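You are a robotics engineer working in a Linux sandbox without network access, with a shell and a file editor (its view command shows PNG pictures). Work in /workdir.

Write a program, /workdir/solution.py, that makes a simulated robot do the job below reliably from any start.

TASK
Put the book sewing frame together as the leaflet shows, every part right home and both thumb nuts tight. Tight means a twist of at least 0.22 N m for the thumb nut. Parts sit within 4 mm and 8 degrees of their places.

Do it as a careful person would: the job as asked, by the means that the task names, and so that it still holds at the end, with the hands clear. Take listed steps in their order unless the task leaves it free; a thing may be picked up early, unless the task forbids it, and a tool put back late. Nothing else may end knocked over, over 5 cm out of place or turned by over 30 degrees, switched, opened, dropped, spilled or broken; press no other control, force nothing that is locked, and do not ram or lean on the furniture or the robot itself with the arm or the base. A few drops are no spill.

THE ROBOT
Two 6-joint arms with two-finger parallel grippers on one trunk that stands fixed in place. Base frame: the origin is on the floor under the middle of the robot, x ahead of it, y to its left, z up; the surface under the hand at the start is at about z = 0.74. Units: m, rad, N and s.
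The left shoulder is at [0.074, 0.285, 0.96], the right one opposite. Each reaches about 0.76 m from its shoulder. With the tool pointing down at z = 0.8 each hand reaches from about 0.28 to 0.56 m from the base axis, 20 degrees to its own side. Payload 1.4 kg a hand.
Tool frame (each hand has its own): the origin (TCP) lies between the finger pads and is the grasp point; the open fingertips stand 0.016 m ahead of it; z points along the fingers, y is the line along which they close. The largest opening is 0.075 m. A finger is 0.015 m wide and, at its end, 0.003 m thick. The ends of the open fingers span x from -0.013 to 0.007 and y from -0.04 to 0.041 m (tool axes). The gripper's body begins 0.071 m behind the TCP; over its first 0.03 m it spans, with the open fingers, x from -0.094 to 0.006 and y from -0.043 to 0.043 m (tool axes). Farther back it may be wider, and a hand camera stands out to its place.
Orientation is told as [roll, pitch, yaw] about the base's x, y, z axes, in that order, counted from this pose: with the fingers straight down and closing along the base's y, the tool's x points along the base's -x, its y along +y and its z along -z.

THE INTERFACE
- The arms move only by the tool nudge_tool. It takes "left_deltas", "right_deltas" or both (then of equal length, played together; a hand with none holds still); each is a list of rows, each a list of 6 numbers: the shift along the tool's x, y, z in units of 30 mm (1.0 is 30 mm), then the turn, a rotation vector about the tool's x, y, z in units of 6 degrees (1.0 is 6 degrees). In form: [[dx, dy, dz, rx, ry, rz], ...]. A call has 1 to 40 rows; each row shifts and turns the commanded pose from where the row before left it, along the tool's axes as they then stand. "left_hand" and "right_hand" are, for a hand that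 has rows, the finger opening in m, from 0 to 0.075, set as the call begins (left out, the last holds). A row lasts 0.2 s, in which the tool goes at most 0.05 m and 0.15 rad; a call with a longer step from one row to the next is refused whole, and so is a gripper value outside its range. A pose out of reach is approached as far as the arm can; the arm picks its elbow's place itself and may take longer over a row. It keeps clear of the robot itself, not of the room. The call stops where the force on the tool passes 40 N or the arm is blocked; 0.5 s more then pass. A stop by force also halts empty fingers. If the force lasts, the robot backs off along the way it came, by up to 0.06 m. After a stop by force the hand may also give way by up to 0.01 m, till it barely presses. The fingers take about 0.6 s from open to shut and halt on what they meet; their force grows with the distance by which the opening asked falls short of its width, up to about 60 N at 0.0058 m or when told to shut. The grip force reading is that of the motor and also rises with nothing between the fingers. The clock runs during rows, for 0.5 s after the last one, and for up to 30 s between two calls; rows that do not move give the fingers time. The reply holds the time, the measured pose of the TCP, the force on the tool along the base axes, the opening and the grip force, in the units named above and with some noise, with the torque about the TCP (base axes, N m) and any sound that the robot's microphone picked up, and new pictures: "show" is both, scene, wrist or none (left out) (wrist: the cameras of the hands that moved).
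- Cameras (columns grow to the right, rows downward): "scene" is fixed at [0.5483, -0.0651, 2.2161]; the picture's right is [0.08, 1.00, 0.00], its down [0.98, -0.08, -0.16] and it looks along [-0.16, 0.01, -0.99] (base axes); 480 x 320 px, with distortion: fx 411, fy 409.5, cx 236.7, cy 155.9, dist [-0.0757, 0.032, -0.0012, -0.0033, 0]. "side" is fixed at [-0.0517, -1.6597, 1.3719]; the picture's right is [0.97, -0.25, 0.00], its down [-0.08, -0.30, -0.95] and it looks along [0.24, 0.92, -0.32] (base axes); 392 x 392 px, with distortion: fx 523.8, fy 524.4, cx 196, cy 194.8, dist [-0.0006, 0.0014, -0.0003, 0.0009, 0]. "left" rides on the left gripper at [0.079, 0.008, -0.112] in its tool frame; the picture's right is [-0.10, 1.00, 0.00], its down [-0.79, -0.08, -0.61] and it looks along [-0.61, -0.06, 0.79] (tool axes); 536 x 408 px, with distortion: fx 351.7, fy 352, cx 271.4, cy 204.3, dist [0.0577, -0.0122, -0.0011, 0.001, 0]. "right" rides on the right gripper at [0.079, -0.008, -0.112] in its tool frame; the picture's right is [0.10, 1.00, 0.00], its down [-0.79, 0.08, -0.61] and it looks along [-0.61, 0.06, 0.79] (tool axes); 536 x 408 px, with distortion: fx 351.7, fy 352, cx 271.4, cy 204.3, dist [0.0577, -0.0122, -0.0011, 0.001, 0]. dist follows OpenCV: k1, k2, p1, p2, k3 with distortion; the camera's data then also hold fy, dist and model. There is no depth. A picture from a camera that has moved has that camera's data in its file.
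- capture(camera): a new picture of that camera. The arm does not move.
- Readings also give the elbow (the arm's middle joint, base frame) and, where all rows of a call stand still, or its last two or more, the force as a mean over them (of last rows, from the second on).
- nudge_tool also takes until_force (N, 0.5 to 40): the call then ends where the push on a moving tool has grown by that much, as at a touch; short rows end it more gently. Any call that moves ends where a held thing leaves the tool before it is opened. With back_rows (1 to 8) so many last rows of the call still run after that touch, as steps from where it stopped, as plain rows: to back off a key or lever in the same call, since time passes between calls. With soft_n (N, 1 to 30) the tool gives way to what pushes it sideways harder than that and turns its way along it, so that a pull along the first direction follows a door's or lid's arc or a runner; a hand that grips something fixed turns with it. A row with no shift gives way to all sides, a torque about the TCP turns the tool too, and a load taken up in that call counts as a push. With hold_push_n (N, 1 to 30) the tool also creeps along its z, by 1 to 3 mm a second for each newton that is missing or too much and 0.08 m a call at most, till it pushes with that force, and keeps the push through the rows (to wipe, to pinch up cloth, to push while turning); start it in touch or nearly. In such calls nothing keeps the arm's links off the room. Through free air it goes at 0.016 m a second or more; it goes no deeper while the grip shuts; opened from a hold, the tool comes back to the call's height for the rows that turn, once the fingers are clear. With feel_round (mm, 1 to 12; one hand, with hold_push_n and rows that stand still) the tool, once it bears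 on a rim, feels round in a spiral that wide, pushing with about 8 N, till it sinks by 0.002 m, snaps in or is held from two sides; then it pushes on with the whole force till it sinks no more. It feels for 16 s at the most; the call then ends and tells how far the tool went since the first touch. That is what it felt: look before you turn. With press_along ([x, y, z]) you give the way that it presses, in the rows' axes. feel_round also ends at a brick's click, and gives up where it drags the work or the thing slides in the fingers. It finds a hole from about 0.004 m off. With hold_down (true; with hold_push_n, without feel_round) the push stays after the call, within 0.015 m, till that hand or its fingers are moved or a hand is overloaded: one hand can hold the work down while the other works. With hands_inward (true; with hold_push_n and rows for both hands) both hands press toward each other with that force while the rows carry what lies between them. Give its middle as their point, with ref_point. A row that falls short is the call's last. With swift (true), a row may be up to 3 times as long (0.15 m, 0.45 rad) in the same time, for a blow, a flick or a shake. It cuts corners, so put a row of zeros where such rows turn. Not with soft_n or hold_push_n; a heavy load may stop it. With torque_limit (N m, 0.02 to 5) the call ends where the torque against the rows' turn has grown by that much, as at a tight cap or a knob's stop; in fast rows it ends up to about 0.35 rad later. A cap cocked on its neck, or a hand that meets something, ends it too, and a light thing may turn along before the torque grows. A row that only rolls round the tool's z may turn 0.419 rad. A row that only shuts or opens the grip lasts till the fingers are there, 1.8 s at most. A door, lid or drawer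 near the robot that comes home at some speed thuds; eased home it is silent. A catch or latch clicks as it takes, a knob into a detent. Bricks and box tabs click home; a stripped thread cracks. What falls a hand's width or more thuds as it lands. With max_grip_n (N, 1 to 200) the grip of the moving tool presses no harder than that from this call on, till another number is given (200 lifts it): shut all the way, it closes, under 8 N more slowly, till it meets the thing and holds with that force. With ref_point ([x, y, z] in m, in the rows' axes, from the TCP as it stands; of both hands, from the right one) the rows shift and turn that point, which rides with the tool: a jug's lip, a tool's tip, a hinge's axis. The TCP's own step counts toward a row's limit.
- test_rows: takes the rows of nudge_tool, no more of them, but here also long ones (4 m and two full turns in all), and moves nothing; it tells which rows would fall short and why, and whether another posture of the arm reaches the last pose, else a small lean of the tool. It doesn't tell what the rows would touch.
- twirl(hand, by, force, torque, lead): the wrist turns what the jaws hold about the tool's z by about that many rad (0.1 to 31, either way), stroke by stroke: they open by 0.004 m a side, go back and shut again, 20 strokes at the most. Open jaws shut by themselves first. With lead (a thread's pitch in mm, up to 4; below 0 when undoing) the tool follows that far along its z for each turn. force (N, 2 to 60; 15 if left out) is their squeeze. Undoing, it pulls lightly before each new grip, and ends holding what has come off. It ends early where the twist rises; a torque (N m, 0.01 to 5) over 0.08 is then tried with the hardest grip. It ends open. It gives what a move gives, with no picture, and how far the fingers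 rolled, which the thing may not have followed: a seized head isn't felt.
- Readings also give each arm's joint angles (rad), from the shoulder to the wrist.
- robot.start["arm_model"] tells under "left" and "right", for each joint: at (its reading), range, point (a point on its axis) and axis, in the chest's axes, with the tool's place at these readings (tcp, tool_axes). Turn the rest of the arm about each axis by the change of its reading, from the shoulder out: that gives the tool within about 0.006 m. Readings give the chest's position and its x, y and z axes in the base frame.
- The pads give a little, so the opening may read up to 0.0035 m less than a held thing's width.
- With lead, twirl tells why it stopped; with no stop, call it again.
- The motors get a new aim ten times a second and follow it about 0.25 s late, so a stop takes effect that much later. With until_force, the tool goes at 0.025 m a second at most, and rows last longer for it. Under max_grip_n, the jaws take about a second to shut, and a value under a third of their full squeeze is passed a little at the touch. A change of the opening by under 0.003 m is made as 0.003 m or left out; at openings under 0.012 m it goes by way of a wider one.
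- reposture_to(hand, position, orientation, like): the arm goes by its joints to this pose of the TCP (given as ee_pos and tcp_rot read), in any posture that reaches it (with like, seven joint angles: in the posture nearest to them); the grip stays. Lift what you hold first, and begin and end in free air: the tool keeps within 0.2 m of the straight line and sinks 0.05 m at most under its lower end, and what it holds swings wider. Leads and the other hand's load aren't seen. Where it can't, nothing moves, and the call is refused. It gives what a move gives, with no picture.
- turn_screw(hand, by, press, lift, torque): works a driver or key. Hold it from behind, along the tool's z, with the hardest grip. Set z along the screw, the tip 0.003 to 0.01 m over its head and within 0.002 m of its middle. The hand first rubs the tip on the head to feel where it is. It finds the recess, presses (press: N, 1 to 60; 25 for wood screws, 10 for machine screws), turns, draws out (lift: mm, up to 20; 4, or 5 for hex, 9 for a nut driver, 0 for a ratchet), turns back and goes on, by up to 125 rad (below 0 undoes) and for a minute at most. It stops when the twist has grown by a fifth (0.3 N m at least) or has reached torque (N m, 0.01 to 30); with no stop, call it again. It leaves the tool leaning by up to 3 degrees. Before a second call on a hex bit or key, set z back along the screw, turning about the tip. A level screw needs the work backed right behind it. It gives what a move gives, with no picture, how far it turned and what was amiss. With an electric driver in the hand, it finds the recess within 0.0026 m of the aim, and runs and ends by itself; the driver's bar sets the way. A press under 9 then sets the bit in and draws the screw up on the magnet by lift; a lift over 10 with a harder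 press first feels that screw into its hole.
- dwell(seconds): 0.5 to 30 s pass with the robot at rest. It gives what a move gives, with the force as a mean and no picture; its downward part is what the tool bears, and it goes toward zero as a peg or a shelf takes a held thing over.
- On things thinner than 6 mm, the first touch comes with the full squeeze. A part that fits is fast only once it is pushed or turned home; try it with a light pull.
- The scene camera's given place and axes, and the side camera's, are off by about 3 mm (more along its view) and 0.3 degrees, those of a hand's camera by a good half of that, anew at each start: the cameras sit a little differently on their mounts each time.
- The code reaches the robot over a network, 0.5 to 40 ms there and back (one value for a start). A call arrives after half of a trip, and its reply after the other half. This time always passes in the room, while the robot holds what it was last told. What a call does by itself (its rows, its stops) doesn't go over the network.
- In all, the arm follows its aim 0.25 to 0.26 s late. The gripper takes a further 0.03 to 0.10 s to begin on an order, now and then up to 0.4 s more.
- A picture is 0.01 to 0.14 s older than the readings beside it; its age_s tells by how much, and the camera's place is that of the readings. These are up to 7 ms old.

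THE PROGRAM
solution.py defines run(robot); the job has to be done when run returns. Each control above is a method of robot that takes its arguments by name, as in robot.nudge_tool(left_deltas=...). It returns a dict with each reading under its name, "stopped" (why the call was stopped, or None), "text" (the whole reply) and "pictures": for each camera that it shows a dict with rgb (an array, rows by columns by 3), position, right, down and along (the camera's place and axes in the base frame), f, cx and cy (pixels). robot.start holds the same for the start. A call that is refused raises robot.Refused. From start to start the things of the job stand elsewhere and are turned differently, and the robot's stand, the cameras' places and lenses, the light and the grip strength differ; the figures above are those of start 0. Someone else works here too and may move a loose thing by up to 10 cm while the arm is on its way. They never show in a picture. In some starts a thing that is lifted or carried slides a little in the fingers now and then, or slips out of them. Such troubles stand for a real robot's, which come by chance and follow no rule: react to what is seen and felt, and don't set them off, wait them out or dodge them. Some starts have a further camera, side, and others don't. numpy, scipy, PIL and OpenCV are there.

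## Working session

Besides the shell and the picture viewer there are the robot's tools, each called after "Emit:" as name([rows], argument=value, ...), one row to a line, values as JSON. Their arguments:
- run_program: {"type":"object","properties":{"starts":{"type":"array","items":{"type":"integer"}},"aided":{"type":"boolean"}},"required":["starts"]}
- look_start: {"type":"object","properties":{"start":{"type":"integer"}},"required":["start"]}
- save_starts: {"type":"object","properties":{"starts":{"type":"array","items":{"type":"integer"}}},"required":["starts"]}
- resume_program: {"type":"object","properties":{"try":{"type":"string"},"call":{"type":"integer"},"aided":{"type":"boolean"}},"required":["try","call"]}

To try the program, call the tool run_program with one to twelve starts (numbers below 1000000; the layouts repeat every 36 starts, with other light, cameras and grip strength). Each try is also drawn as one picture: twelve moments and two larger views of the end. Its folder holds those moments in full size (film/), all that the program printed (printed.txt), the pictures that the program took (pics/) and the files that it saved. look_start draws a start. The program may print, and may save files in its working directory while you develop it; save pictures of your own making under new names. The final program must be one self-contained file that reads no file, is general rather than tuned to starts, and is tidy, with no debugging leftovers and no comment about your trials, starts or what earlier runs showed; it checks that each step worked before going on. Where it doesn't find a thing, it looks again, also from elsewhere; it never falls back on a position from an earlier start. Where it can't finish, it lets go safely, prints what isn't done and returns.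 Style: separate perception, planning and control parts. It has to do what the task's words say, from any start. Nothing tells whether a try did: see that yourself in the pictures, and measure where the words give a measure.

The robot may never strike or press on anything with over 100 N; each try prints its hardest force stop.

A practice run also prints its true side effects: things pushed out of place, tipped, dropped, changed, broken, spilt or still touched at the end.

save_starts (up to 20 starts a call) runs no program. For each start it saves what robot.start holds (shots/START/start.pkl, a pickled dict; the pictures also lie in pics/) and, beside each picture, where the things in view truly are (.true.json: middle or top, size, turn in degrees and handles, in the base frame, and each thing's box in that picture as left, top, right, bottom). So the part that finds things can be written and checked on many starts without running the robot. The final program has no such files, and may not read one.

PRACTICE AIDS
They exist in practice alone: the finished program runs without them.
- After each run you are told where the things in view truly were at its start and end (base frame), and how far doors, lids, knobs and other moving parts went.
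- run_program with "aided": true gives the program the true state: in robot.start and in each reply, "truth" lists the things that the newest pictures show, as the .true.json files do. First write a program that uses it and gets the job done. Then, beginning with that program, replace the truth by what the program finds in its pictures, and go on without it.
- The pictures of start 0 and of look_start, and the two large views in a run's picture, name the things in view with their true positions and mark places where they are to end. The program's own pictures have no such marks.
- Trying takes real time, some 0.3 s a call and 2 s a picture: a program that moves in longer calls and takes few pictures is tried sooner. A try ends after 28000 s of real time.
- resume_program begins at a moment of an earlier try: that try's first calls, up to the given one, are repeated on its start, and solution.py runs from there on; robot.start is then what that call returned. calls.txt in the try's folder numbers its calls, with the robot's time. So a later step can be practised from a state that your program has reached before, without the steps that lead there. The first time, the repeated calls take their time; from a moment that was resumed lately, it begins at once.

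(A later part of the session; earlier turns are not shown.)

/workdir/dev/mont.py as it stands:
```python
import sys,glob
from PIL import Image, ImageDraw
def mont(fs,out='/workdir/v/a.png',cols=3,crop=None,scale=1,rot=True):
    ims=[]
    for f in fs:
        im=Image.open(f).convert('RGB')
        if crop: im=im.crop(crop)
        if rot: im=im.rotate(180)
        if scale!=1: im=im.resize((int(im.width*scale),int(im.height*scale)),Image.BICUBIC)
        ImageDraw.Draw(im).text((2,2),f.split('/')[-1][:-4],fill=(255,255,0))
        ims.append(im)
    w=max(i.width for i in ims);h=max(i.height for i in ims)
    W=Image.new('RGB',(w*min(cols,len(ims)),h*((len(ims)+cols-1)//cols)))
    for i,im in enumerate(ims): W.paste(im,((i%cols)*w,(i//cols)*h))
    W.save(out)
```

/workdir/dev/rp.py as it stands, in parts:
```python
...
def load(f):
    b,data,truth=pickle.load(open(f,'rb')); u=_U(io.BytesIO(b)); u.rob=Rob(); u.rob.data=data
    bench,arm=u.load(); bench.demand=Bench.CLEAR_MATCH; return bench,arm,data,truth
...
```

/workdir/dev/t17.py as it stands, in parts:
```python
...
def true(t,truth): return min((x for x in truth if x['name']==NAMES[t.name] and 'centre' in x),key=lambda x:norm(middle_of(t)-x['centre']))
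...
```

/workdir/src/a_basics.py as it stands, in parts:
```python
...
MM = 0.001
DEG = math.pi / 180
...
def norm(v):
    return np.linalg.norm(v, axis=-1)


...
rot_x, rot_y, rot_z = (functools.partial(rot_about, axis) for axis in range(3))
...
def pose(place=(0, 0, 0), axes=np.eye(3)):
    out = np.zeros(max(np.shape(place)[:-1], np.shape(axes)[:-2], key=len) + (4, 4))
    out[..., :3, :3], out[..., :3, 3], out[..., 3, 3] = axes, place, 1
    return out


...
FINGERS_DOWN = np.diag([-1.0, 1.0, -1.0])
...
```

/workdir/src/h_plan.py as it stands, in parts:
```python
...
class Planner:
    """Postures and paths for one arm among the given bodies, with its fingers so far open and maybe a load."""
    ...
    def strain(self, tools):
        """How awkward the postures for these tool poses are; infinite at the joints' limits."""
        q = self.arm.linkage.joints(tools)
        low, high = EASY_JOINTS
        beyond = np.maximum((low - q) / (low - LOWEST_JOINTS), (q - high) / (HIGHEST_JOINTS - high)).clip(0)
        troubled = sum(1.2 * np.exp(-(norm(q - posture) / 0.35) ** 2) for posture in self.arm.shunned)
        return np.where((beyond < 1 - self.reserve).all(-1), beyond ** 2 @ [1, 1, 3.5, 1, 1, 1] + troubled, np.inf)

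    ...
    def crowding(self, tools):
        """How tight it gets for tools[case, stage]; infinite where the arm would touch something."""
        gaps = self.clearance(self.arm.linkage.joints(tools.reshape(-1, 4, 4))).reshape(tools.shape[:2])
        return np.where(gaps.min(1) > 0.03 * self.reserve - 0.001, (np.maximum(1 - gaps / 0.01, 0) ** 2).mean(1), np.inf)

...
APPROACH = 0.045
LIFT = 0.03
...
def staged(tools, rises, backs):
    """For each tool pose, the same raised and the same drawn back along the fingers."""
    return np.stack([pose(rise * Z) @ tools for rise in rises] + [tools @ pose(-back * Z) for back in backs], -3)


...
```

View /workdir/v/a.png

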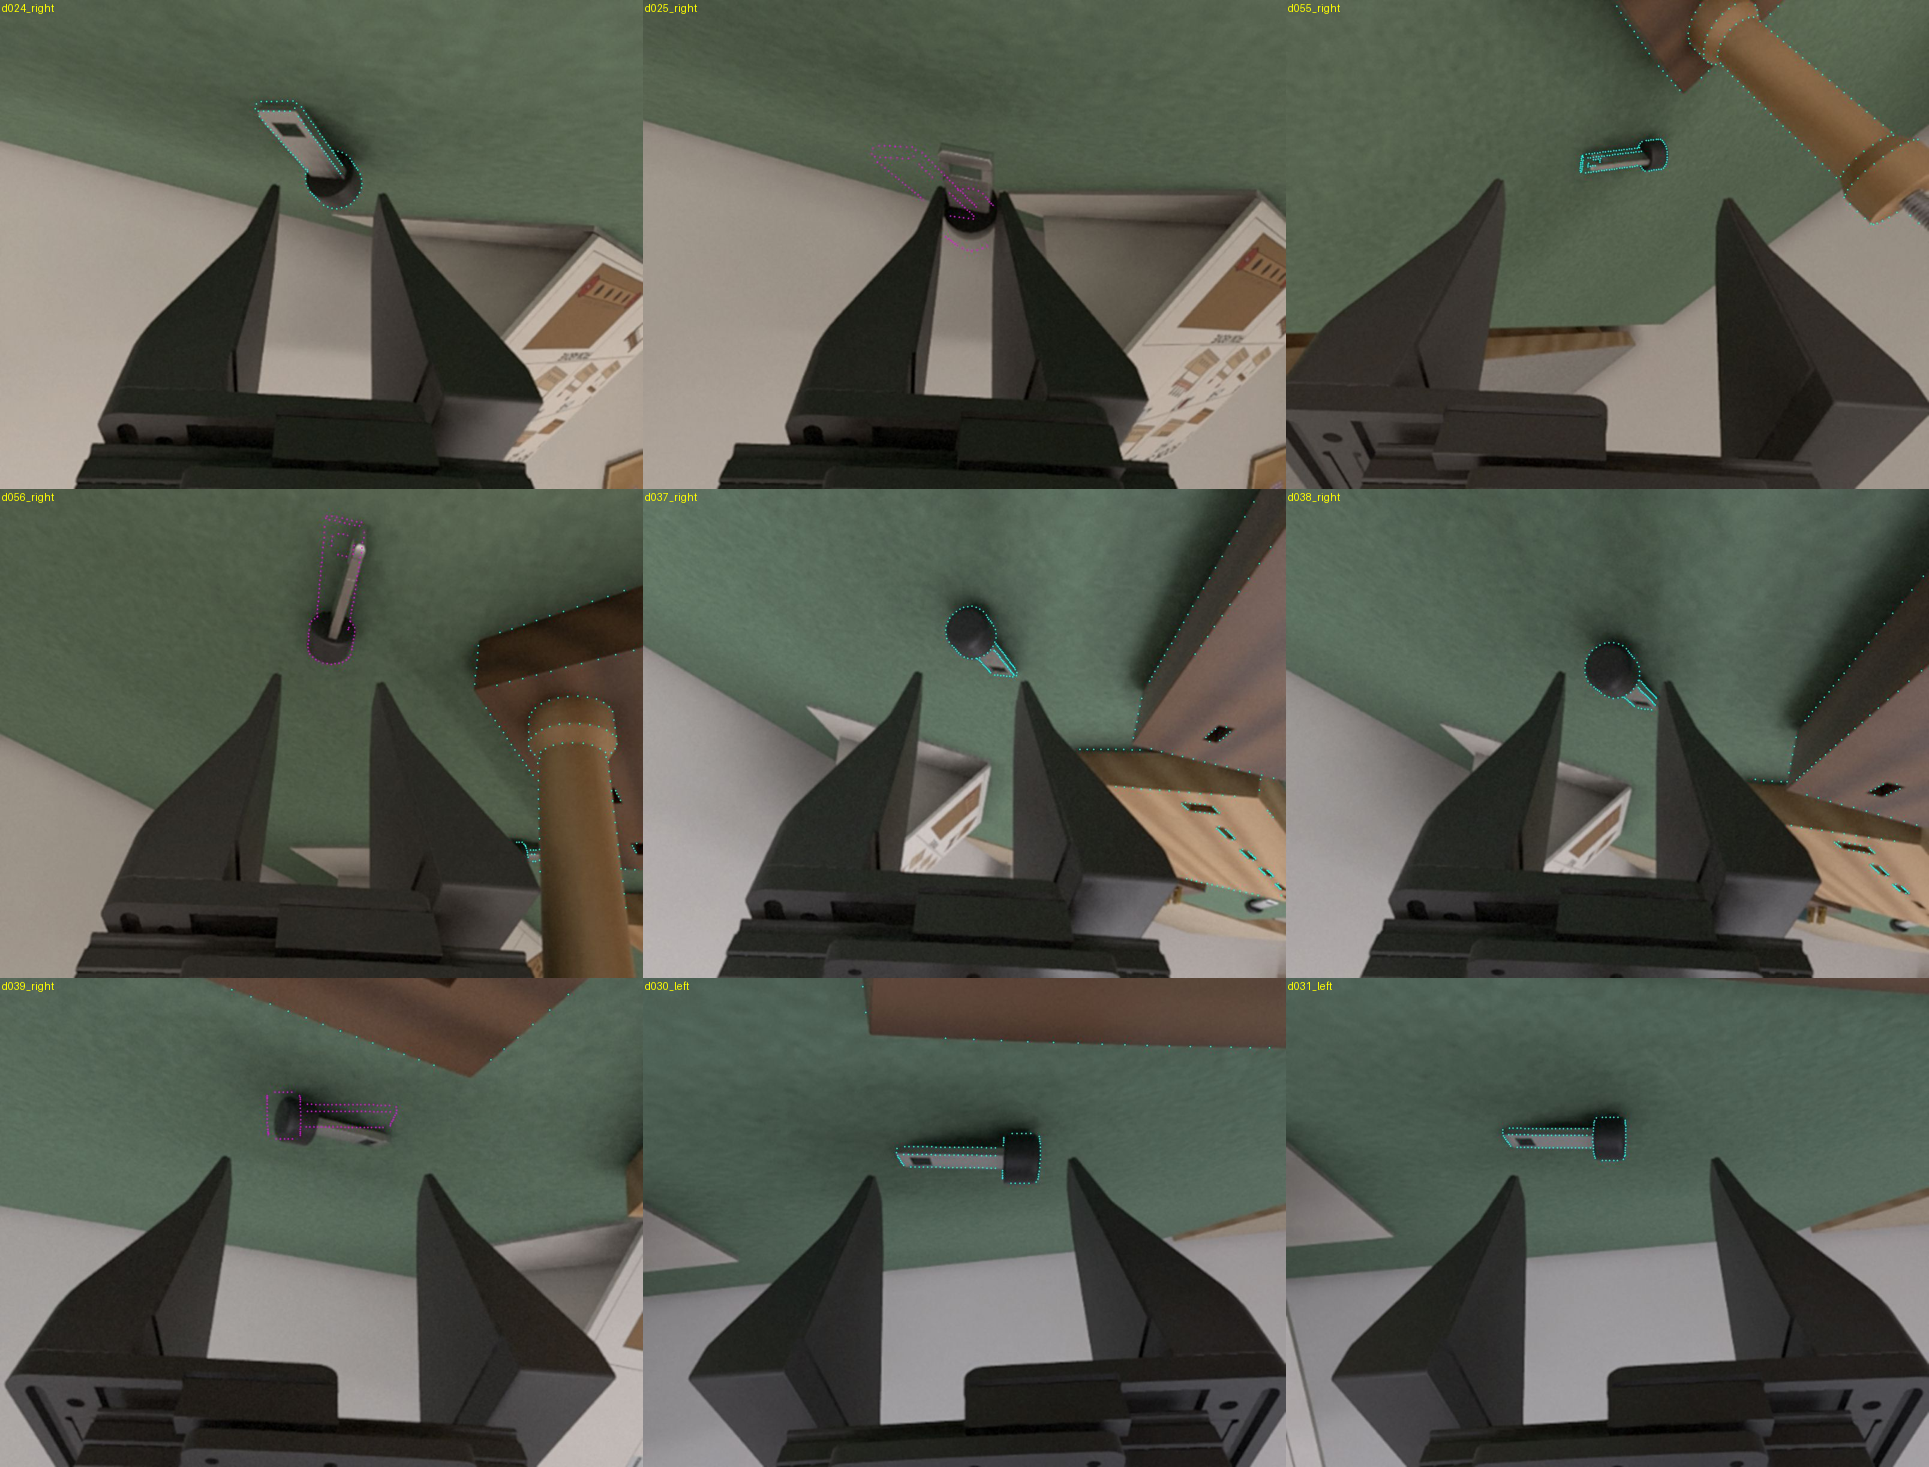

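```bash
cd /workdir; grep -E "p(3[5-9]|40|22[5-9]|23[01])[lr]\*? hanger|SETBACK|> (pick|put_down) c(1[0-3].|9[4-9].) " runs/033_start14/log.txt | cut -c1-150; echo; grep -E "p(29|3[0-9]|4[01])[lr]\*? hanger|SETBACK|> (pick|put_down) c(9.|1[0-6].) " runs/033_start8/log.txt | cut -c1-150; sed -n 126,131p runs/033_start14/calls.txt | cut -c1-200
```

```text
  > put_down c106 p34 right [ 401 -514  742]
    p35r* hanger True 0.72>0.73/85 [ 1.2  0.3 -0.1] [-0.1  0.2 -0.1] err [ 4.4 -1.5  0.2] tilt 78/79 yaw 175/174.0
    p36r hanger True 0.79/108 [ 0.5  0.3 -0.4] [ 0.  -1.6 -0.3] err [ 3.2 -0.6 -0. ] tilt 79/79 yaw 174/174.0
  > pick c115 p36 hanger[ 653 -203  747] right w0.022 cost 5.2 endtilt 0.60
    p37r hanger True 0.69>0.69/101 [-0.2 -0.1 -0.4] [-0.   0.4  0.6] err [ 2.6  1.6 -0.1] tilt 79/79 yaw 4/3.0
    p38r hanger True 0.66>0.77/85 [-1.1  0.3 -2.2] [0.  0.7 0.3] err [ 1.7  3.6 -0.1] tilt 79/79 yaw 5/3.0
  !! SETBACK c131 p38 the fingers missed their part ['move_aside', 'pick', 'grasp', 'squeeze']
  > pick c131 p38 hanger[ 652 -201  747] right w0.056 cost 5.3 endtilt 0.63
    p39r hanger False 0.19>0.65/110 [25.9 -0.6 -0.1] [  0.1 -26.4  -6.2] err [-9.3 -2.4 -0.1] tilt 79/80 yaw 5/-22.0
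  !! SETBACK c135 p39 the hanger is not where it was ['move_aside', 'pick', 'grasp', 'reach_for']
    p40r hanger True 0.15>0.79/124 [23.9  0.8 -0.2] [ -0.1 -25.7  -5.5] err [ 1.5  1.4 -0. ] tilt 79/80 yaw -22/-22.0
  > pick c139 p40 hanger[378 390 747] left w0.02 cost 1.6 endtilt 0.24
    p225l hanger True 0.64>0.65/81 [ 0.1 -0.5 -0.1] [-0.3  0.1  0.1] err [ 2.7 -0.4  0.5] tilt 0/0 yaw 110/110.0
    p225l hanger True 0.78/92 [ 0.5 -0.1 -1.6] [-0.   0.1 -0.4] err [ 2.1 -0.1  0.4] tilt 1/0 yaw 111/111.0
    p225l hanger True 0.76/81 [-0.  -0.1 -0. ] [-0.  0. -0.] err [ 3.2 -0.1  0.7] tilt 0/0 yaw 112/112.0
    p226l hanger True 0.80/103 [-0.1 -0.7 -0. ] [-0.1 -0.  -0.2] err [-1.1  1.3 -0. ] tilt 79/79 yaw -10/-10.0
    p227l hanger True 0.81/78 [-0.1  0.1 -0.5] [ 0.  -0.1  0. ] err [-1.1  1.4 -0. ] tilt 79/79 yaw -10/-10.0
  !! SETBACK c954 p227 the fingers missed their part ['fit', 'take', 'move_aside', 'pick', 'grasp', 'squeeze']
  > pick c954 p227 hanger[710 457 747] left w0.022 cost 6.3 endtilt 0.71
    p228l hanger False 0.28>0.43/104 [  0.3   1.6 -10.3] [-0.1 29.8  6. ] err [-17.1 -10.6  -0. ] tilt 79/79 yaw -10/35.0
  !! SETBACK c957 p228 the hanger is not where it was ['fit', 'take', 'move_aside', 'pick', 'grasp', 'reach_for']
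    p229l hanger False 0.11>0.25/118 [ -0.9  -0.2 -11.4] [ 0.5 20.   3.6] err [-17.1 -10.6  -0. ] tilt 79/79 yaw -10/35.0
    p230l hanger False 0.59>0.68/126 [5.6 0.9 2.1] [  2.4 -11.9   0.8] 
    p231l hanger True 0.76>0.80/125 [ 0.  -1.6  0.1] [2.3 3.8 4.8] err [-0.6  2.6 -0.2] tilt 79/79 yaw 36/35.0
  !! SETBACK c967 p231 the hanger cannot be taken where it lies ['fit', 'take']
  !! SETBACK c973 p233 the hanger cannot be taken where it lies ['fit', 'take']

  > pick c94 p28 hanger[681 453 747] left w0.056 cost 6.0 endtilt 0.69
    p29l hanger True 0.80/107 [ 0.7 -0.8  1.8] [-0.3 -1.2 -1.4] err [ 2.2 -0.2 -0. ] tilt 79/79 yaw -155/-156.0
    p30l hanger True 0.80/107 [ 0.3 -0.  -0.3] [-0.1 -0.4 -0.3] err [ 2.3 -0.6 -0. ] tilt 79/79 yaw -156/-156.0
  !! SETBACK c111 p30 the fingers missed their part ['move_aside', 'pick', 'grasp', 'squeeze']
  > pick c111 p30 hanger[681 453 747] left w0.056 cost 6.7 endtilt 0.66
    p31l hanger True 0.22>0.85/113 [-10.9   4.7 -22.1] [ 0.2 -0.4 -0.3] err [ 2.  -0.3 -0. ] tilt 79/79 yaw -156/-154.0
  !! SETBACK c114 p31 the hanger lies otherwise than it seemed ['move_aside', 'pick', 'grasp', 'reach_for']
  > pick c114 p31 hanger[699 439 747] left w0.022 cost 6.3 endtilt 0.59
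    p32l hanger True 0.85/101 [ 0.6  0.2 -1. ] [-0.   0.7 -0.1] err [ 1.4 -1.5 -0. ] tilt 79/79 yaw -155/-154.0
    p33l hanger True 0.91/74 [-0.2  0.1 -0.1] [-0.  -0.  -0.1] err [ 1.6 -1.5 -0. ] tilt 79/79 yaw -155/-154.0
  !! SETBACK c130 p33 the fingers missed their part ['move_aside', 'pick', 'grasp', 'squeeze']
  > pick c130 p33 hanger[699 437 747] left w0.022 cost 7.4 endtilt 0.66
    p34l hanger False 0.11>0.24/95 [-6.  -3.8  5. ] [-0.9 20.2  4.4] err [-18.4  14.4  -0. ] tilt 79/80 yaw -155/-105.0
  !! SETBACK c133 p34 the hanger is not where it was ['move_aside', 'pick', 'grasp', 'reach_for']
    p35l hanger False 0.13>0.13/118 [-0.3  0.9 -2. ] [ 0.1 -0.3 -0.2] err [-18.4  14.3  -0. ] tilt 79/80 yaw -155/-105.0
    p36l hanger True 0.76>0.74/126 [3.3 2.2 2.4] [ 3.1 -9.3  9.7] err [ 3.8  0.4 -0. ] tilt 79/80 yaw 70/-105.0
  > pick c140 p36 hanger[721 423 747] left w0.022 cost 6.1 endtilt 0.88
    p37l hanger True 0.52>0.59/116 [-2.1 -0.8 -0.4] [0.4 2.4 1.5] err [ 3.6  0.5 -0. ] tilt 79/80 yaw 71/-105.0
    p38l hanger True 0.58>0.61/117 [-0.9  0.8 -0.9] [0.4 0.7 1.3] err [ 3.6  0.5 -0. ] tilt 79/80 yaw 71/-105.0
    p39l* hanger False 0.31>0.31/67 [-10.    8.2  -0.7] [10.4 10.6  3.2] err [ 1.9 11.2 -0.4] tilt 80/83 yaw 73/-77.0
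  > put_down c152 p39 left [ 399 -137  742]
    p40l hanger False 0.41>0.46/79 [-6.8  1.   3.3] [-0.1  6.7  1.3] err [-0.  -1.9 -0. ] tilt 79/79 yaw 135/135.0
    p40l* hanger False 0.23>0.23/89 [-5.8  1.8 -0.9] [ 3.2  5.7 -6.8] err [ 5.4  8.1 -2.9] tilt 80/87 yaw 35/-113.0
    p41l hanger True 0.53>0.53/97 [-0.4  0.7 -0.6] [0.1 0.3 0.1] err [-0.1 -2.  -0. ] tilt 79/79 yaw 135/135.0
    p41l hanger False 0.19>0.24/104 [-2.6 -2.4 12.7] [0.  2.1 0.4] err [ 3.7  5.1 -1. ] tilt 79/83 yaw 36/-114.0
  !! SETBACK c161 p41 the hanger is not where it was ['lay_out', 'persist', 'persist', 'move_aside', 'put_down']
126 268.7 s nudge_tool
127 270.0 s nudge_tool
128 271.3 s nudge_tool
129 272.1 s nudge_tool
130 273.6 s nudge_tool
131 275.1 s nudge_tool
```

```bash
cd /workdir && cat src/h_plan.py
```

```text
# ======================================================================================================
# Planning
# ======================================================================================================

LOWEST_JOINTS = np.array([-1.9, -0.9, 0.47, -1.46, -1.4, -1.98])
HIGHEST_JOINTS = np.array([1.9, 1.95, 2.72, 1.49, 1.4, 1.98])
EASY_JOINTS = np.array([[-1.5, -0.5, 1.5, -1.1, -0.3, -1.4], [1.5, 1.6, 2.4, 1.2, 0.3, 1.4]])
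TRUNK = Shape(BLACK, 1000).box((0, 0, 830), (326, 860, 126)).cylinder(130, 0, 860).cylinder(80, 860, 1700)
FAR = 0.04


class Room:
    """Tells how far groups of balls are from a set of bodies, each a shape with its pose."""

    def __init__(self, bodies):
        solids = [(placed @ pose(solid.centre), *solid[1:]) for shape, placed in bodies for solid in shape.solids]
        placed, self.half, self.round = (np.array(column) for column in zip(*solids))
        self.back = inverse(placed)

    @staticmethod
    def _distance(points, half, is_round):
        x, y, z = np.moveaxis(abs(points), -1, 0)
        x, y = np.where(is_round, np.sqrt(x * x + y * y), x), np.where(is_round, 0, y)
        x, y, z = x - half[..., 0], y - half[..., 1], z - half[..., 2]
        return np.sqrt(sum(np.maximum(d, 0) ** 2 for d in (x, y, z))) + np.minimum(np.maximum(np.maximum(x, y), z), 0)

    def clearance(self, balls):
        """For balls[case, group, member], the least distance in each case, up to FAR."""
        middles = balls[..., :3].mean(2)
        radii = (norm(balls[..., :3] - middles[:, :, None]) + balls[..., 3]).max(2)
        rough = self._distance(apply(self.back, middles.reshape(-1, 3)), self.half[:, None], self.round[:, None])
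        rough = rough.reshape(-1, *radii.shape)
        solid, case, group = np.nonzero(rough - radii < np.minimum((rough + radii).min((0, 2)), FAR)[:, None])
        near, least = balls[case, group], np.full(len(balls), FAR)
        fine = self._distance(apply(self.back[solid], near[..., :3]), self.half[solid, None], self.round[solid, None])
        np.minimum.at(least, case, (fine - near[..., 3]).min(1))
        return least


def shape_balls(shape, placed):
    points = apply(placed, shape.surface[np.linspace(0, len(shape.surface) - 1, 84).astype(int)])
    points = points[np.argsort(points[:, np.ptp(points, axis=0).argmax()])]
    return np.column_stack([points, np.zeros(84)]).reshape(-1, 14, 4)


def way_length(a, b):
    return norm((b - a) * [0.45, 0.4, 0.35, 0.25, 0.2, 0.14])


class Planner:
    """Postures and paths for one arm among the given bodies, with its fingers so far open and maybe a load."""

    def __init__(self, arm, level, bodies, opening, load=None, reserve=0.08):
        self.arm, self.level, self.reserve = arm, level, reserve
        self.room, self.trunk = Room([(TRUNK, np.eye(4))] + bodies), Room([(TRUNK, np.eye(4))])
        self.bare = hand_balls(opening)
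        self.hand = np.concatenate([self.bare, shape_balls(*load)]) if load else self.bare

    def joints(self, tools):
        q = self.arm.linkage.joints(tools)
        return np.where(((q > LOWEST_JOINTS) & (q < HIGHEST_JOINTS)).all(-1, keepdims=True), q, np.nan)

    def strain(self, tools):
        """How awkward the postures for these tool poses are; infinite at the joints' limits."""
        q = self.arm.linkage.joints(tools)
        low, high = EASY_JOINTS
        beyond = np.maximum((low - q) / (low - LOWEST_JOINTS), (q - high) / (HIGHEST_JOINTS - high)).clip(0)
        troubled = sum(1.2 * np.exp(-(norm(q - posture) / 0.35) ** 2) for posture in self.arm.shunned)
        return np.where((beyond < 1 - self.reserve).all(-1), beyond ** 2 @ [1, 1, 3.5, 1, 1, 1] + troubled, np.inf)

    def clearance(self, q):
        hand = placed_balls(self.arm.linkage.tool(q), self.hand)
        limbs = arm_balls(self.arm.kinematics, q)
        balls = np.concatenate([hand, limbs[:, None]], 1)
        as_read = placed_balls(self.arm.kinematics.tool(q), self.bare[:-1])
        few = hand[:, :, 10, None]
        own = norm(few[..., :3] - limbs[:, None, :4, :3]) - few[..., 3] - limbs[:, None, :4, 3]
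        return np.min([self.room.clearance(balls), (balls[..., 2] - balls[..., 3]).min((1, 2)) - self.level + 0.003,
                       1.3 * (self.trunk.clearance(as_read) - 0.006), own.min((1, 2)) - 0.01], 0)

    def crowding(self, tools):
        """How tight it gets for tools[case, stage]; infinite where the arm would touch something."""
        gaps = self.clearance(self.arm.linkage.joints(tools.reshape(-1, 4, 4))).reshape(tools.shape[:2])
        return np.where(gaps.min(1) > 0.03 * self.reserve - 0.001, (np.maximum(1 - gaps / 0.01, 0) ** 2).mean(1), np.inf)

    def cheapest(self, tools, costs, roughly=False):
        """The cost and the index of the best of tools[case, stage]; roughly, by the postures alone."""
        costs = costs + self.strain(tools).mean(1)
        if roughly:
            return costs.min(), costs.argmin()
        order, best = np.argsort(costs), (np.inf, 0)
        for first in range(0, len(order), 16):
            some = order[first:first + 16]
            some = some[costs[some] < best[0]]
            if not len(some):
                break
            best = min(best, *zip(costs[some] + self.crowding(tools[some]), some))
        return best

    def route(self, end):
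        """Postures, one for each row, on a free way from where the arm is to the end; None if there is none."""
        ways = (self._way(np.array([self.arm.q, end]), margin) for margin in (0.022, 0.012, 0.005, 0))
        return next((self._paced(way) for way in ways if way), None)

    def _way(self, ends, margin):
        gaps = np.maximum(self.clearance(ends), [-0.03, -0.002])

        def joined(a, b):
            path = np.linspace(a, b, math.ceil(way_length(a, b) / 0.008) + 2)[1:]
            need = (gaps - 0.0015 + 0.12 * way_length(path[:, None], ends)).min(1).clip(max=margin)
            return all((self.clearance(path[k::4]) >= need[k::4]).all() for k in range(min(4, len(path))))

        if joined(*ends):
            return list(ends)
        outs = [[[q]] + [[q, up] for up in self._raised(q) if joined(q, up)] for q in ends]
        pairs = sorted(itertools.product(*outs), key=lambda pair: self._total(pair[0] + pair[1][::-1]))
        return next((a + b[::-1] for a, b in pairs[1:] if joined(a[-1], b[-1])), None) or self._explore(outs, joined)

    @staticmethod
    def _total(way):
        return sum(map(way_length, way, way[1:]))

    def _raised(self, q):
        """Postures above and behind the given one."""
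        tool = self.arm.linkage.tool(q)
        back, aside = -tool[:3, 2], np.cross(tool[:3, 1], Z)
        shifts = np.array([0.025 * Z, 0.06 * Z, 0.13 * Z, 0.03 * back, 0.08 * back, 0.02 * Z - 0.08 * aside, 0.04 * (aside + Z)])
        options = [option for option in self.joints(pose(shifts) @ tool) if np.isfinite(option).all()]
        return options + [np.clip(q - [0, lift, -bend, 0, 0, 0], LOWEST_JOINTS, HIGHEST_JOINTS)
                          for lift, bend in ((0.25, 0), (0.5, 0.1), (0.9, 0.3))]

    def _explore(self, trees, joined):
        """Grows random trees from both ends till they meet, and then cuts the corners."""
        chance = np.random.default_rng(0)
        ends = np.array([tree[0][0] for tree in trees])
        low = np.maximum(ends.min(0) - [0.4, 1.0, 0.6, 0.8, 0.6, 0.6], LOWEST_JOINTS)
        high = np.minimum(ends.max(0) + [0.4, 0.1, 0.6, 0.4, 0.6, 0.6], HIGHEST_JOINTS)
        for turn in range(400):
            mine, theirs, aim = trees[turn % 2], trees[1 - turn % 2], chance.uniform(low, high)
            branch = mine[way_length(np.array([b[-1] for b in mine]), aim).argmin()]
            q = branch[-1] + (aim - branch[-1]) * min(1, chance.uniform(0.03, 0.15) / way_length(branch[-1], aim))
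            if not joined(branch[-1], q):
                continue
            mine.append(branch + [q])
            other = theirs[way_length(np.array([b[-1] for b in theirs]), q).argmin()]
            if joined(q, other[-1]):
                way, kept = (mine[-1] + other[::-1])[::1 - 2 * (turn % 2)], [0]
                while kept[-1] < len(way) - 1:
                    k = kept[-1]
                    kept.append(next(n for n in range(len(way) - 1, k, -1) if n == k + 1 or joined(way[k], way[n])))
                return [way[k] for k in kept]
        return None

    def _paced(self, way):
        """Spaces the rows of a way: short ones near things and toward its end."""
        path = np.vstack([way[0]] + [np.linspace(a, b, math.ceil(way_length(a, b) / 0.006) + 2)[1:]
                                     for a, b in zip(way, way[1:])])
        steps = way_length(path[:-1], path[1:])
        pace = np.clip(1.4 * minimum_filter1d(self.clearance(path[1:]), 7), 0.012, 0.05)
        pace = np.minimum(pace, 0.004 + 0.8 * np.cumsum(steps[::-1])[::-1])
        times = np.concatenate([[0], np.cumsum(steps / pace + 1e-9)])
        rows = np.linspace(0, times[-1], math.ceil(times[-1]) + 1)[1:]
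        return np.column_stack([np.interp(rows, times, joint) for joint in path.T])


# ------------------------------------------------------------------------------------------------------
# Taking parts from one place to another
# ------------------------------------------------------------------------------------------------------

Transfer = namedtuple("Transfer", "cost arm grip grasp goal")
NO_TRANSFER = Transfer(np.inf, None, None, None, None)
APPROACH = 0.045
LIFT = 0.03
OVERHEAD = 0.022
LENS = np.array([79, 0, -112]) * MM
PAD_TIP, PAD_MIDLINE = np.array([-0.5, 0, 15]) * MM, unit([-0.35, 0, -1])


def grasps(kind, grip, placed, step=0.12):
    """Tool poses, in a part's frame, for taking it as it lies, and a cost for each."""
    lines, up = np.vstack([grip.lines, np.negative(grip.lines)]), placed[2, :3]
    options = list(itertools.product(lines[abs(lines @ up) < 0.4], np.arange(-0.72, 0.9, step), grip.holds))
    if not options:
        return np.zeros((0, 4, 4)), np.zeros(0)
    lines, tilts, holds = (np.array(column) for column in zip(*options))
    ahead = unit(np.cross(lines, up))
    axes = np.stack([ahead, lines, np.cross(ahead, lines)], -1) @ rot_y(-tilts) @ FINGERS_DOWN
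    rise = up @ axes
    corners = np.vstack([FINGER_END, FINGER_KNEE]) + Y * grip.opening / 2 - PAD_TIP
    lowest = (rise @ np.vstack([corners, corners * [1, -1, 1]]).T).min(1)
    height = holds * MM @ up - (KINDS[kind].shape.surface @ up).min()
    below = np.minimum(0.009, np.maximum(height - 0.0025, 0.8 * height))
    spots = PAD_TIP + PAD_MIDLINE * ((below + lowest) / (rise @ PAD_MIDLINE))[:, None]
    tools, costs = pose(holds * MM, axes) @ pose(-spots), 8 * (lines @ up) ** 2 + (holds[:, 0] / 60) ** 2
    if grip.stretch is None:
        return tools[spots[:, 2] < 0.018], (costs + 2 + 20 * grip.width)[spots[:, 2] < 0.018]
    bearing = holds[:, None] * [MM, MM, 0] + (np.arange(*grip.stretch)[:, None] + 0.5) * MM * Z
    x, _, z = np.moveaxis(apply(inverse(tools), bearing), -1, 0) / MM
    covered = ((x < 5.5) & (z < 14) & (x > 0.83 * z - 18.5)).sum(1)
    sole_out_of_view = np.maximum((inverse(tools)[:, :3, 3] - LENS) @ [1, 0, 0.25], 0) * (up[2] > -0.5)
    return tools[covered >= 5], (costs + 2 / np.maximum(covered, 1) + 20 * sole_out_of_view)[covered >= 5]


def staged(tools, rises, backs):
    """For each tool pose, the same raised and the same drawn back along the fingers."""
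    return np.stack([pose(rise * Z) @ tools for rise in rises] + [tools @ pose(-back * Z) for back in backs], -3)


def plan_placing(planner, tools, costs, goals, depth, roughly=False):
    """The cost, the grasp and the goal with which a part is best set down, or slid down by a depth."""
    placings = (goals[:, None] @ tools).reshape(-1, 4, 4)
    costs = np.tile(costs, len(goals)) + 0.6 * (placings[:, 2, 0] + 0.25) ** 2
    able = np.flatnonzero(placings[:, 2, 2] < -3 * planner.reserve)
    if not len(able):
        return np.inf, None, None
    short = pose(min(0.005, depth / 4) * Z) @ placings[able]
    cost, k = planner.cheapest(staged(short, (0, depth + OVERHEAD), (0.025,)), costs[able], roughly)
    return cost, tools[able[k] % len(tools)], goals[able[k] // len(tools)]


class Pickings:
    """The ways in which the arms can take a part as it is placed among some bodies."""

    def __init__(self, bench, kind, placed, bodies, any_grip=False):
        self.level, self.ways = bench.level, []
        for grip in KINDS[kind].grips[:None if any_grip else 1]:
            tools, costs = grasps(kind, grip, placed, 0.12 if abs(placed[2, 2]) > 0.9 and len(grip.lines) > 1 else 0.04)
            stages = staged(placed @ tools, (0, LIFT), (APPROACH / 2, APPROACH))
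            for arm in bench.arms.values():
                planner = Planner(arm, self.level, bodies, grip.opening)
                total = costs + planner.strain(stages).mean(1)
                able = total < 2 + min((way[-1].min() for way in self.ways if way[1] is not grip), default=np.inf)
                if able.any():
                    total[able] += planner.crowding(stages[able])
                    able &= np.isfinite(total)
                if able.any():
                    self.ways.append((planner, grip, tools[able], total[able]))

    def transfer(self, goals, depth=0.0, bodies=None, roughly=False):
        """The best way to one of the goals, maybe among other bodies than at the start."""
        options = [NO_TRANSFER]
        for planner, grip, tools, costs in self.ways:
            planner = Planner(planner.arm, self.level, bodies, grip.opening) if bodies else planner
            cost, grasp, goal = plan_placing(planner, tools, costs, goals, depth, roughly)
            options.append(Transfer(cost, planner.arm, grip, grasp, goal))
        return min(options, key=lambda option: option.cost)
```

```bash
cd /workdir && sed -n '/^class Arm/,$p' src/k_arm.py; sed -n '125,160p' src/c_parts.py
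```

```text
class Arm:
    """Drives one arm by its joints, aiming past each goal by the lag that the joint's friction takes up."""

    SLOP = spread(0.7, 0.2)

    def __init__(self, robot, world, side):
        self.robot, self.world, self.side = robot, world, side
        base = np.add(robot.start["chest position"], robot.start["arm_model"][side]["point"][0])
        self.kinematics = Kinematics([base[0], base[1], robot.start["chest position"][2]])
        self.linkage = Linkage(world, self.kinematics)
        self.hand = world.put(Node(world, side), self.linkage, np.eye(4), self.SLOP)
        self.held, self.hold = None, None
        self.bound_for, self.shunned = None, []
        self.lag = Lag()
        self.command = read_tool(robot.start, side)
        self.aim = self.linkage.q = self.kinematics.joints(self.command)
        self.in_step = False
        self._read(robot.start)

    @property
    def q(self):
        return self.linkage.q

    def tool(self):
        return self.hand.pose()

    def spans(self, grip):
        """Whether the fingers stand as far apart as they would in a grip."""
        return abs(self.opening + 1.3 * MM - grip.width) < 2.5 * MM

    def balls(self):
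        return np.vstack([*placed_balls(self.tool(), hand_balls(self.opening)), arm_balls(self.kinematics, self.q)])

    def joints(self, tool):
        """The joint readings that put the hand at a pose near its present one."""
        tool = tool @ inverse(self.hand.local)
        q = self.linkage.joints(tool, self.linkage.leaning)
        if np.isnan(q).any():
            raise Setback(f"the {self.side} arm does not reach")
        return self._past_play(q)

    def _past_play(self, q):
        leaning = np.clip(self.linkage.leaning + (q - self.q) / 0.0005, -1, 1)
        return np.clip(q + Linkage.PLAY * (leaning - self.linkage.leaning), LOWEST_JOINTS - 0.03, HIGHEST_JOINTS + 0.02)

    def _read(self, reply):
        q = self.kinematics.joints(read_tool(reply, self.side))
        moved = np.nan_to_num(q - self.q)
        self.linkage.leaning = np.clip(self.linkage.leaning + moved / np.maximum(Linkage.PLAY, 0.002), -1, 1)
        self.linkage.q = self.q + moved
        self.world.fade(self.hand, 0.96 * math.exp(-norm(moved) / 0.8), self.SLOP)
        self.opening = reply[self.side + "_width"]
        self.reply = reply

    def synchronise(self):
        """Gives the robot the commanded pose outright, since rows only tell it changes."""
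        angles = Rotation.from_matrix(self.command[:3, :3] @ FINGERS_DOWN).as_euler("xyz")
        try:
            self._read(self.robot.reposture_to(hand=self.side, position=self.command[:3, 3].tolist(),
                                               orientation=angles.tolist()))
            self.in_step = True
        except self.robot.Refused:
            pass

    def lose_step(self):
        self.aim, self.command, self.in_step = self.q, self.kinematics.tool(self.q), False

    def send(self, aims, still=0, opening=None, **options):
        """Plays joint aims, a row for each. Returns False where the robot ended the call early."""
        rows = []
        for aim in aims:
            aim = np.clip(aim, LOWEST_JOINTS - [0, 0, 0.1, 0.05, 0.08, 0.06], HIGHEST_JOINTS + 0.04)
            twist = twist_between(self.command, self.kinematics.tool(aim))
            count = math.ceil(max(norm(twist[:3]) / 0.045, norm(twist[3:]) / 0.14, 1e-6))
            for k in range(count):
                tool = self.kinematics.tool(self.aim + (aim - self.aim) * (k + 1) / count)
                rows.append((twist_between(self.command, tool) / ROW_UNITS).tolist())
                self.command = tool
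            self.aim = aim
        rows += [[0.0] * 6] * still
        if opening is not None:
            options[self.side + "_hand"] = float(opening)
        for k in range(0, len(rows), 40):
            try:
                self._read(self.robot.nudge_tool(**{self.side + "_deltas": rows[k:k + 40]}, **options))
            except self.robot.Refused as refusal:
                self.reply = {**self.reply, "stopped": str(refusal)}
            if self.reply["stopped"] or "out of reach" in self.reply["text"]:
                self.lose_step()
                return False
        return True

    def offset_for(self, point, force, torque=(0, 0, 0)):
        """How far the aim has to be shifted for the hand to exert a force and a torque at a point."""
        wrench = np.concatenate([force, torque + np.cross(point - self.tool()[:3, 3], force)])
        return self.kinematics.jacobian(self.q).T @ wrench / STIFFNESS

    def twist(self):
        """The clockwise torque of the hand: the mean of what the robot reckons and what the roll's lag tells."""
        by_lag = STIFFNESS[5] * (self.aim - self.q - self.lag.lead(self.q, 1))[5] / -self.tool()[2, 2]
        return (by_lag + self.reply[self.side + "_torque"][2]) / 2

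    def follow(self, path, still=1, extra=0.0, learn=True, **options):
        """Moves through joint angles, a row for each."""
        changes = np.diff([self.q, *path], axis=0)
        aims = [q + self.lag.lead(q, change) + extra for q, change in zip(path, changes)]
        before = self.q
        if not self.send(aims, still, **options):
            raise Setback(f"the {self.side} arm stopped: {self.reply['stopped'] or 'out of reach'}")
        self.lag.forget(way_length(before, self.q) + 0.003)
        if learn:
            self.lag.learn(changes[-1], path[-1] - self.q)

    def line(self, tool, step=0.008, **options):
        start = self.tool()
        twist = twist_between(start, tool)
        count = max(1, math.ceil(max(norm(twist[:3]) / step, norm(twist[3:]) / 0.1)))
        self.follow([self.joints(start @ from_twist(twist * (k + 1) / count)) for k in range(count)], **options)

    def effects(self, point):
        """How a point that rides with the hand shifts and turns with each joint."""
        return adjoint(pose(self.tool()[:3, 3] - point)) @ self.linkage.jacobian()

    def settle(self, tool, point, weights, tries=3):
        """Steps toward a pose, by as few joints as will do, till the weighted miss at a point of the hand is under 1."""
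        subsets = np.array(list(itertools.product((0, 1), repeat=6)))
        for _ in range(tries):
            now = self.tool()
            miss = weights @ np.concatenate([apply(tool, point) - apply(now, point), rot_vector(tool @ inverse(now))])
            if norm(miss) < 1:
                return True
            effects = (weights @ self.effects(apply(now, point))) * subsets[:, None]
            changes = np.linalg.pinv(effects) @ miss * subsets
            left = norm((effects @ changes[..., None])[..., 0] - miss) ** 2 + 0.5 * ((effects * SCATTER) ** 2).sum((1, 2))
            self.follow([self._past_play(self.q + changes[1 + left[1:].argmin()])])
        return False

    def dip(self, point, depth):
        """Lowers a point by the shoulder alone, so that friction keeps the other joints just where they are."""
        change = -np.eye(6)[1] * depth / self.effects(point)[2, 1]
        self.follow([self.q + change * share for share in ((0.35, 0.7, 1) if depth > 0 else (1,))], learn=False)

    def grip(self, opening, still=3, **options):
        """Lets the joints go slack, and moves the fingers if an opening is given."""
        self.send([self.q + self.lag.lead(self.q, 0)], still, opening, **options)


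FINGER_ROOT = np.array([[6.7, 0, -56], [6.7, 25, -56], [-72, 0, -56], [-72, 25, -56]]) * MM
FINGER_OUTLINE = np.array([[[6.2, 2.65, 15.5], [6.3, 7.45, -11.9]], [[6.3, 7.45, -11.9], [6.6, 21.2, -45.8]],
                           [[5.0, 0.2, 16.05], [-7.5, -0.25, 13.85]], [[-7.5, -0.25, 13.85], [-45.2, 1.65, -30.7]],
                           [[5.7, 1.55, 15.75], [5.5, 1.3, 15.85]]]) * MM
WIDEST = 0.075


def hand_balls(opening):
    """Balls (x, y, z, radius) in tool axes that stand for a hand with its camera, in groups of 14."""
    rings = [FINGER_END + t * (FINGER_KNEE - FINGER_END) for t in (0, 0.2, 0.45, 0.7)]
    rings += [FINGER_KNEE + t * (FINGER_ROOT - FINGER_KNEE) for t in (0, 0.25, 0.5, 0.75, 1)]
    rings[-1] = rings[-1] - np.outer([0, 0, 1, 1], 0.016 * X)
    finger = np.vstack([np.linspace(ring[k], ring[k + 2], 7) for ring in rings for k in (0, 1)])
    radii = 0.1 * np.maximum(-finger[:, 2] - 0.012, 0)
    finger = np.column_stack([finger + np.outer(opening / 2 - radii * (finger[:, 1] > 0), Y), radii])
    body = [[x, y, -0.08, 0.021] for x in np.linspace(-0.08, -0.008, 4) for y in np.linspace(-0.024, 0.024, 7)]
    camera = [[x, 0, -0.124, 0.016] for x in np.linspace(-0.01, 0.07, 9)] + [[0.086, y, -0.121, 0.022] for y in (-0.008, 0.008)]
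    motors = [[-0.044, 0, z, 0.04] for z in (-0.115, -0.145, -0.175)]
    return np.vstack([finger, finger * [1, -1, 1, 1], body, camera, motors]).reshape(-1, 14, 4)


def arm_balls(kinematics, q):
    """14 balls in base axes that stand for an arm from its shoulder to its wrist."""
    places, axes = kinematics.frames(q)
    knee = places[2] + axes[2] @ [-0.06, 0, 0.03]
    centres = [places[1] + t * (places[2] - places[1]) for t in np.linspace(0.2, 1, 5)]
    centres += [knee + t * (places[3] - knee) for t in np.linspace(0, 1, 8)]
    centres = np.stack(centres + [places[4] + axes[3] @ [-0.06, 0, 0]], -2)
    return np.concatenate([centres, np.full(centres.shape[:-1] + (1,), 0.048)], -1)


def placed_balls(tool, balls):
    centres = apply(tool, balls.reshape(-1, 4)[:, :3]).reshape(tool.shape[:-2] + balls.shape[:-1] + (3,))
    return np.concatenate([centres, np.broadcast_to(balls[..., 3:], centres.shape[:-1] + (1,))], -1)
```

```bash
cd /workdir && cat dev/lay.py | head -20; cat > dev/t20.py <<'E'
exec(open('/workdir/dev/rp.py').read())
import json
bench,arm,data,truth=load('/workdir/runs/033_start2/l024.pkl')
base=arm.kinematics.base; print(base)
for reserve in (0.08,0.02):
  P=Planner(arm,0.74,[],0.04,reserve=reserve)
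  for r in np.arange(0.56,0.72,0.02):
    ok=[]
    for yaw in np.arange(-90,91,5):
        tools=np.array([pose(base*[1,1,0]+[r,0,0.7425],rot_z(yaw*DEG)@rot_y(-t)@FINGERS_DOWN)@pose(-np.array([6.5,0,16])*MM) for t in np.arange(0.1,1.0,0.02)])
        st=staged(tools,(0,LIFT),(APPROACH/2,APPROACH)); c=P.strain(st).mean(1); k=np.isfinite(c)
        if k.any():
            c[k]+=P.crowding(st[k])
            if np.isfinite(c).any(): ok.append((yaw,c.min(),0.1+0.02*np.flatnonzero(np.isfinite(c)).max()))
    print(reserve,round(r,2),ok and (ok[0][0],ok[-1][0],round(min(o[1] for o in ok),1),round(max(o[2] for o in ok),2)))
out=[]
for s in range(36):
    seen=[]
    for f in glob.glob(f'/workdir/shots/{s}/pics/*.true.json'):
        J=json.load(open(f)); J=J if isinstance(J,list) else J['things']
        for t in J:
            if t['name']=='tape hanger' and t['centre'] not in seen:
                seen.append(t['centre']); c=np.array(t['centre'][:2]); y=t['yaw']*DEG
                head=c+0.021*np.array([math.sin(y),-math.cos(y)])
                d=min((head-[0.06,sg*0.3] for sg in (1,-1)),key=norm); a=(math.degrees(math.atan2(-math.cos(y),math.sin(y))-math.atan2(d[1],d[0]))+180)%360-180
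                if norm(d)>0.55: out.append((round(float(norm(d)),3),round(a),s))
print(sorted(out)[::-1])
E
python dev/t20.py; PYTHONPATH=dev python -c "
from mont import mont
import glob
f=[glob.glob('runs/%s/d%03d*.jpg'%(r,n))[0] for r,n in [('033_start8',36),('033_start8',38),('033_start8',39)]]
mont(f,cols=3,crop=(300,100,800,550),rot=False)
"
```

```text
import json,glob,numpy as np
def things(s):
    out=[]
    for f in sorted(glob.glob(f'/workdir/shots/{s}/pics/*.true.json'),key=lambda f:'scene' not in f):
        for t in json.load(open(f))['things']:
            c=t.get('centre') or t.get('top')
            if c is None: continue
            if not any(o['name']==t['name'] and np.linalg.norm(np.subtract(o['c'],c))<.003 for o in out):
                t['c']=c; out.append(t)
    return out
if __name__=='__main__':
  for s in range(36):
    T=things(s); g=lambda n:[t for t in T if t['name']==n]
    f=lambda t,y=True:f"({t['c'][0]*100:.0f},{t['c'][1]*100:.0f}"+(f",{t.get('yaw',0):.0f})" if y else ")")
    print(s,'bed',*map(f,g('frame bed')),'bar',*map(f,g('crossbar')),'up',*map(f,g('upright')),'nut',*[f(t,0) for t in g('thumb nut')],'h',*map(f,g('tape hanger')))
[ 0.1 -0.3  1. ]
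0.08 0.56 (np.int64(-70), np.int64(70), np.float64(0.1), np.float64(0.92))
0.08 0.58 (np.int64(-65), np.int64(65), np.float64(0.1), np.float64(0.92))
0.08 0.6 (np.int64(-60), np.int64(60), np.float64(0.1), np.float64(0.92))
0.08 0.62 (np.int64(-55), np.int64(55), np.float64(0.1), np.float64(0.92))
0.08 0.64 (np.int64(-50), np.int64(50), np.float64(0.1), np.float64(0.92))
0.08 0.66 (np.int64(-40), np.int64(40), np.float64(0.3), np.float64(0.92))
0.08 0.68 (np.int64(-30), np.int64(30), np.float64(0.7), np.float64(0.92))
0.08 0.7 (np.int64(-15), np.int64(15), np.float64(1.6), np.float64(0.92))
0.02 0.56 (np.int64(-70), np.int64(70), np.float64(0.1), np.float64(0.94))
0.02 0.58 (np.int64(-65), np.int64(70), np.float64(0.1), np.float64(0.94))
0.02 0.6 (np.int64(-60), np.int64(65), np.float64(0.1), np.float64(0.94))
0.02 0.62 (np.int64(-55), np.int64(55), np.float64(0.1), np.float64(0.94))
0.02 0.64 (np.int64(-50), np.int64(50), np.float64(0.1), np.float64(0.94))
0.02 0.66 (np.int64(-40), np.int64(45), np.float64(0.3), np.float64(0.94))
0.02 0.68 (np.int64(-30), np.int64(35), np.float64(0.7), np.float64(0.94))
0.02 0.7 (np.int64(-20), np.int64(20), np.float64(1.5), np.float64(0.94))
[(0.661, 81, 14), (0.661, -112, 14), (0.659, 71, 2), (0.642, 13, 15), (0.635, 98, 8), (0.635, 73, 31), (0.634, 89, 28), (0.634, -72, 17), (0.629, -16, 4), (0.618, -150, 12), (0.616, -89, 20), (0.604, -55, 2), (0.601, -17, 5), (0.6, 133, 20), (0.599, 20, 12), (0.596, -94, 14), (0.594, -136, 3), (0.593, 114, 5), (0.59, 25, 32), (0.59, -122, 18), (0.589, -125, 17), (0.583, -156, 18), (0.571, 62, 13), (0.556, -162, 23), (0.552, 128, 8)]
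```

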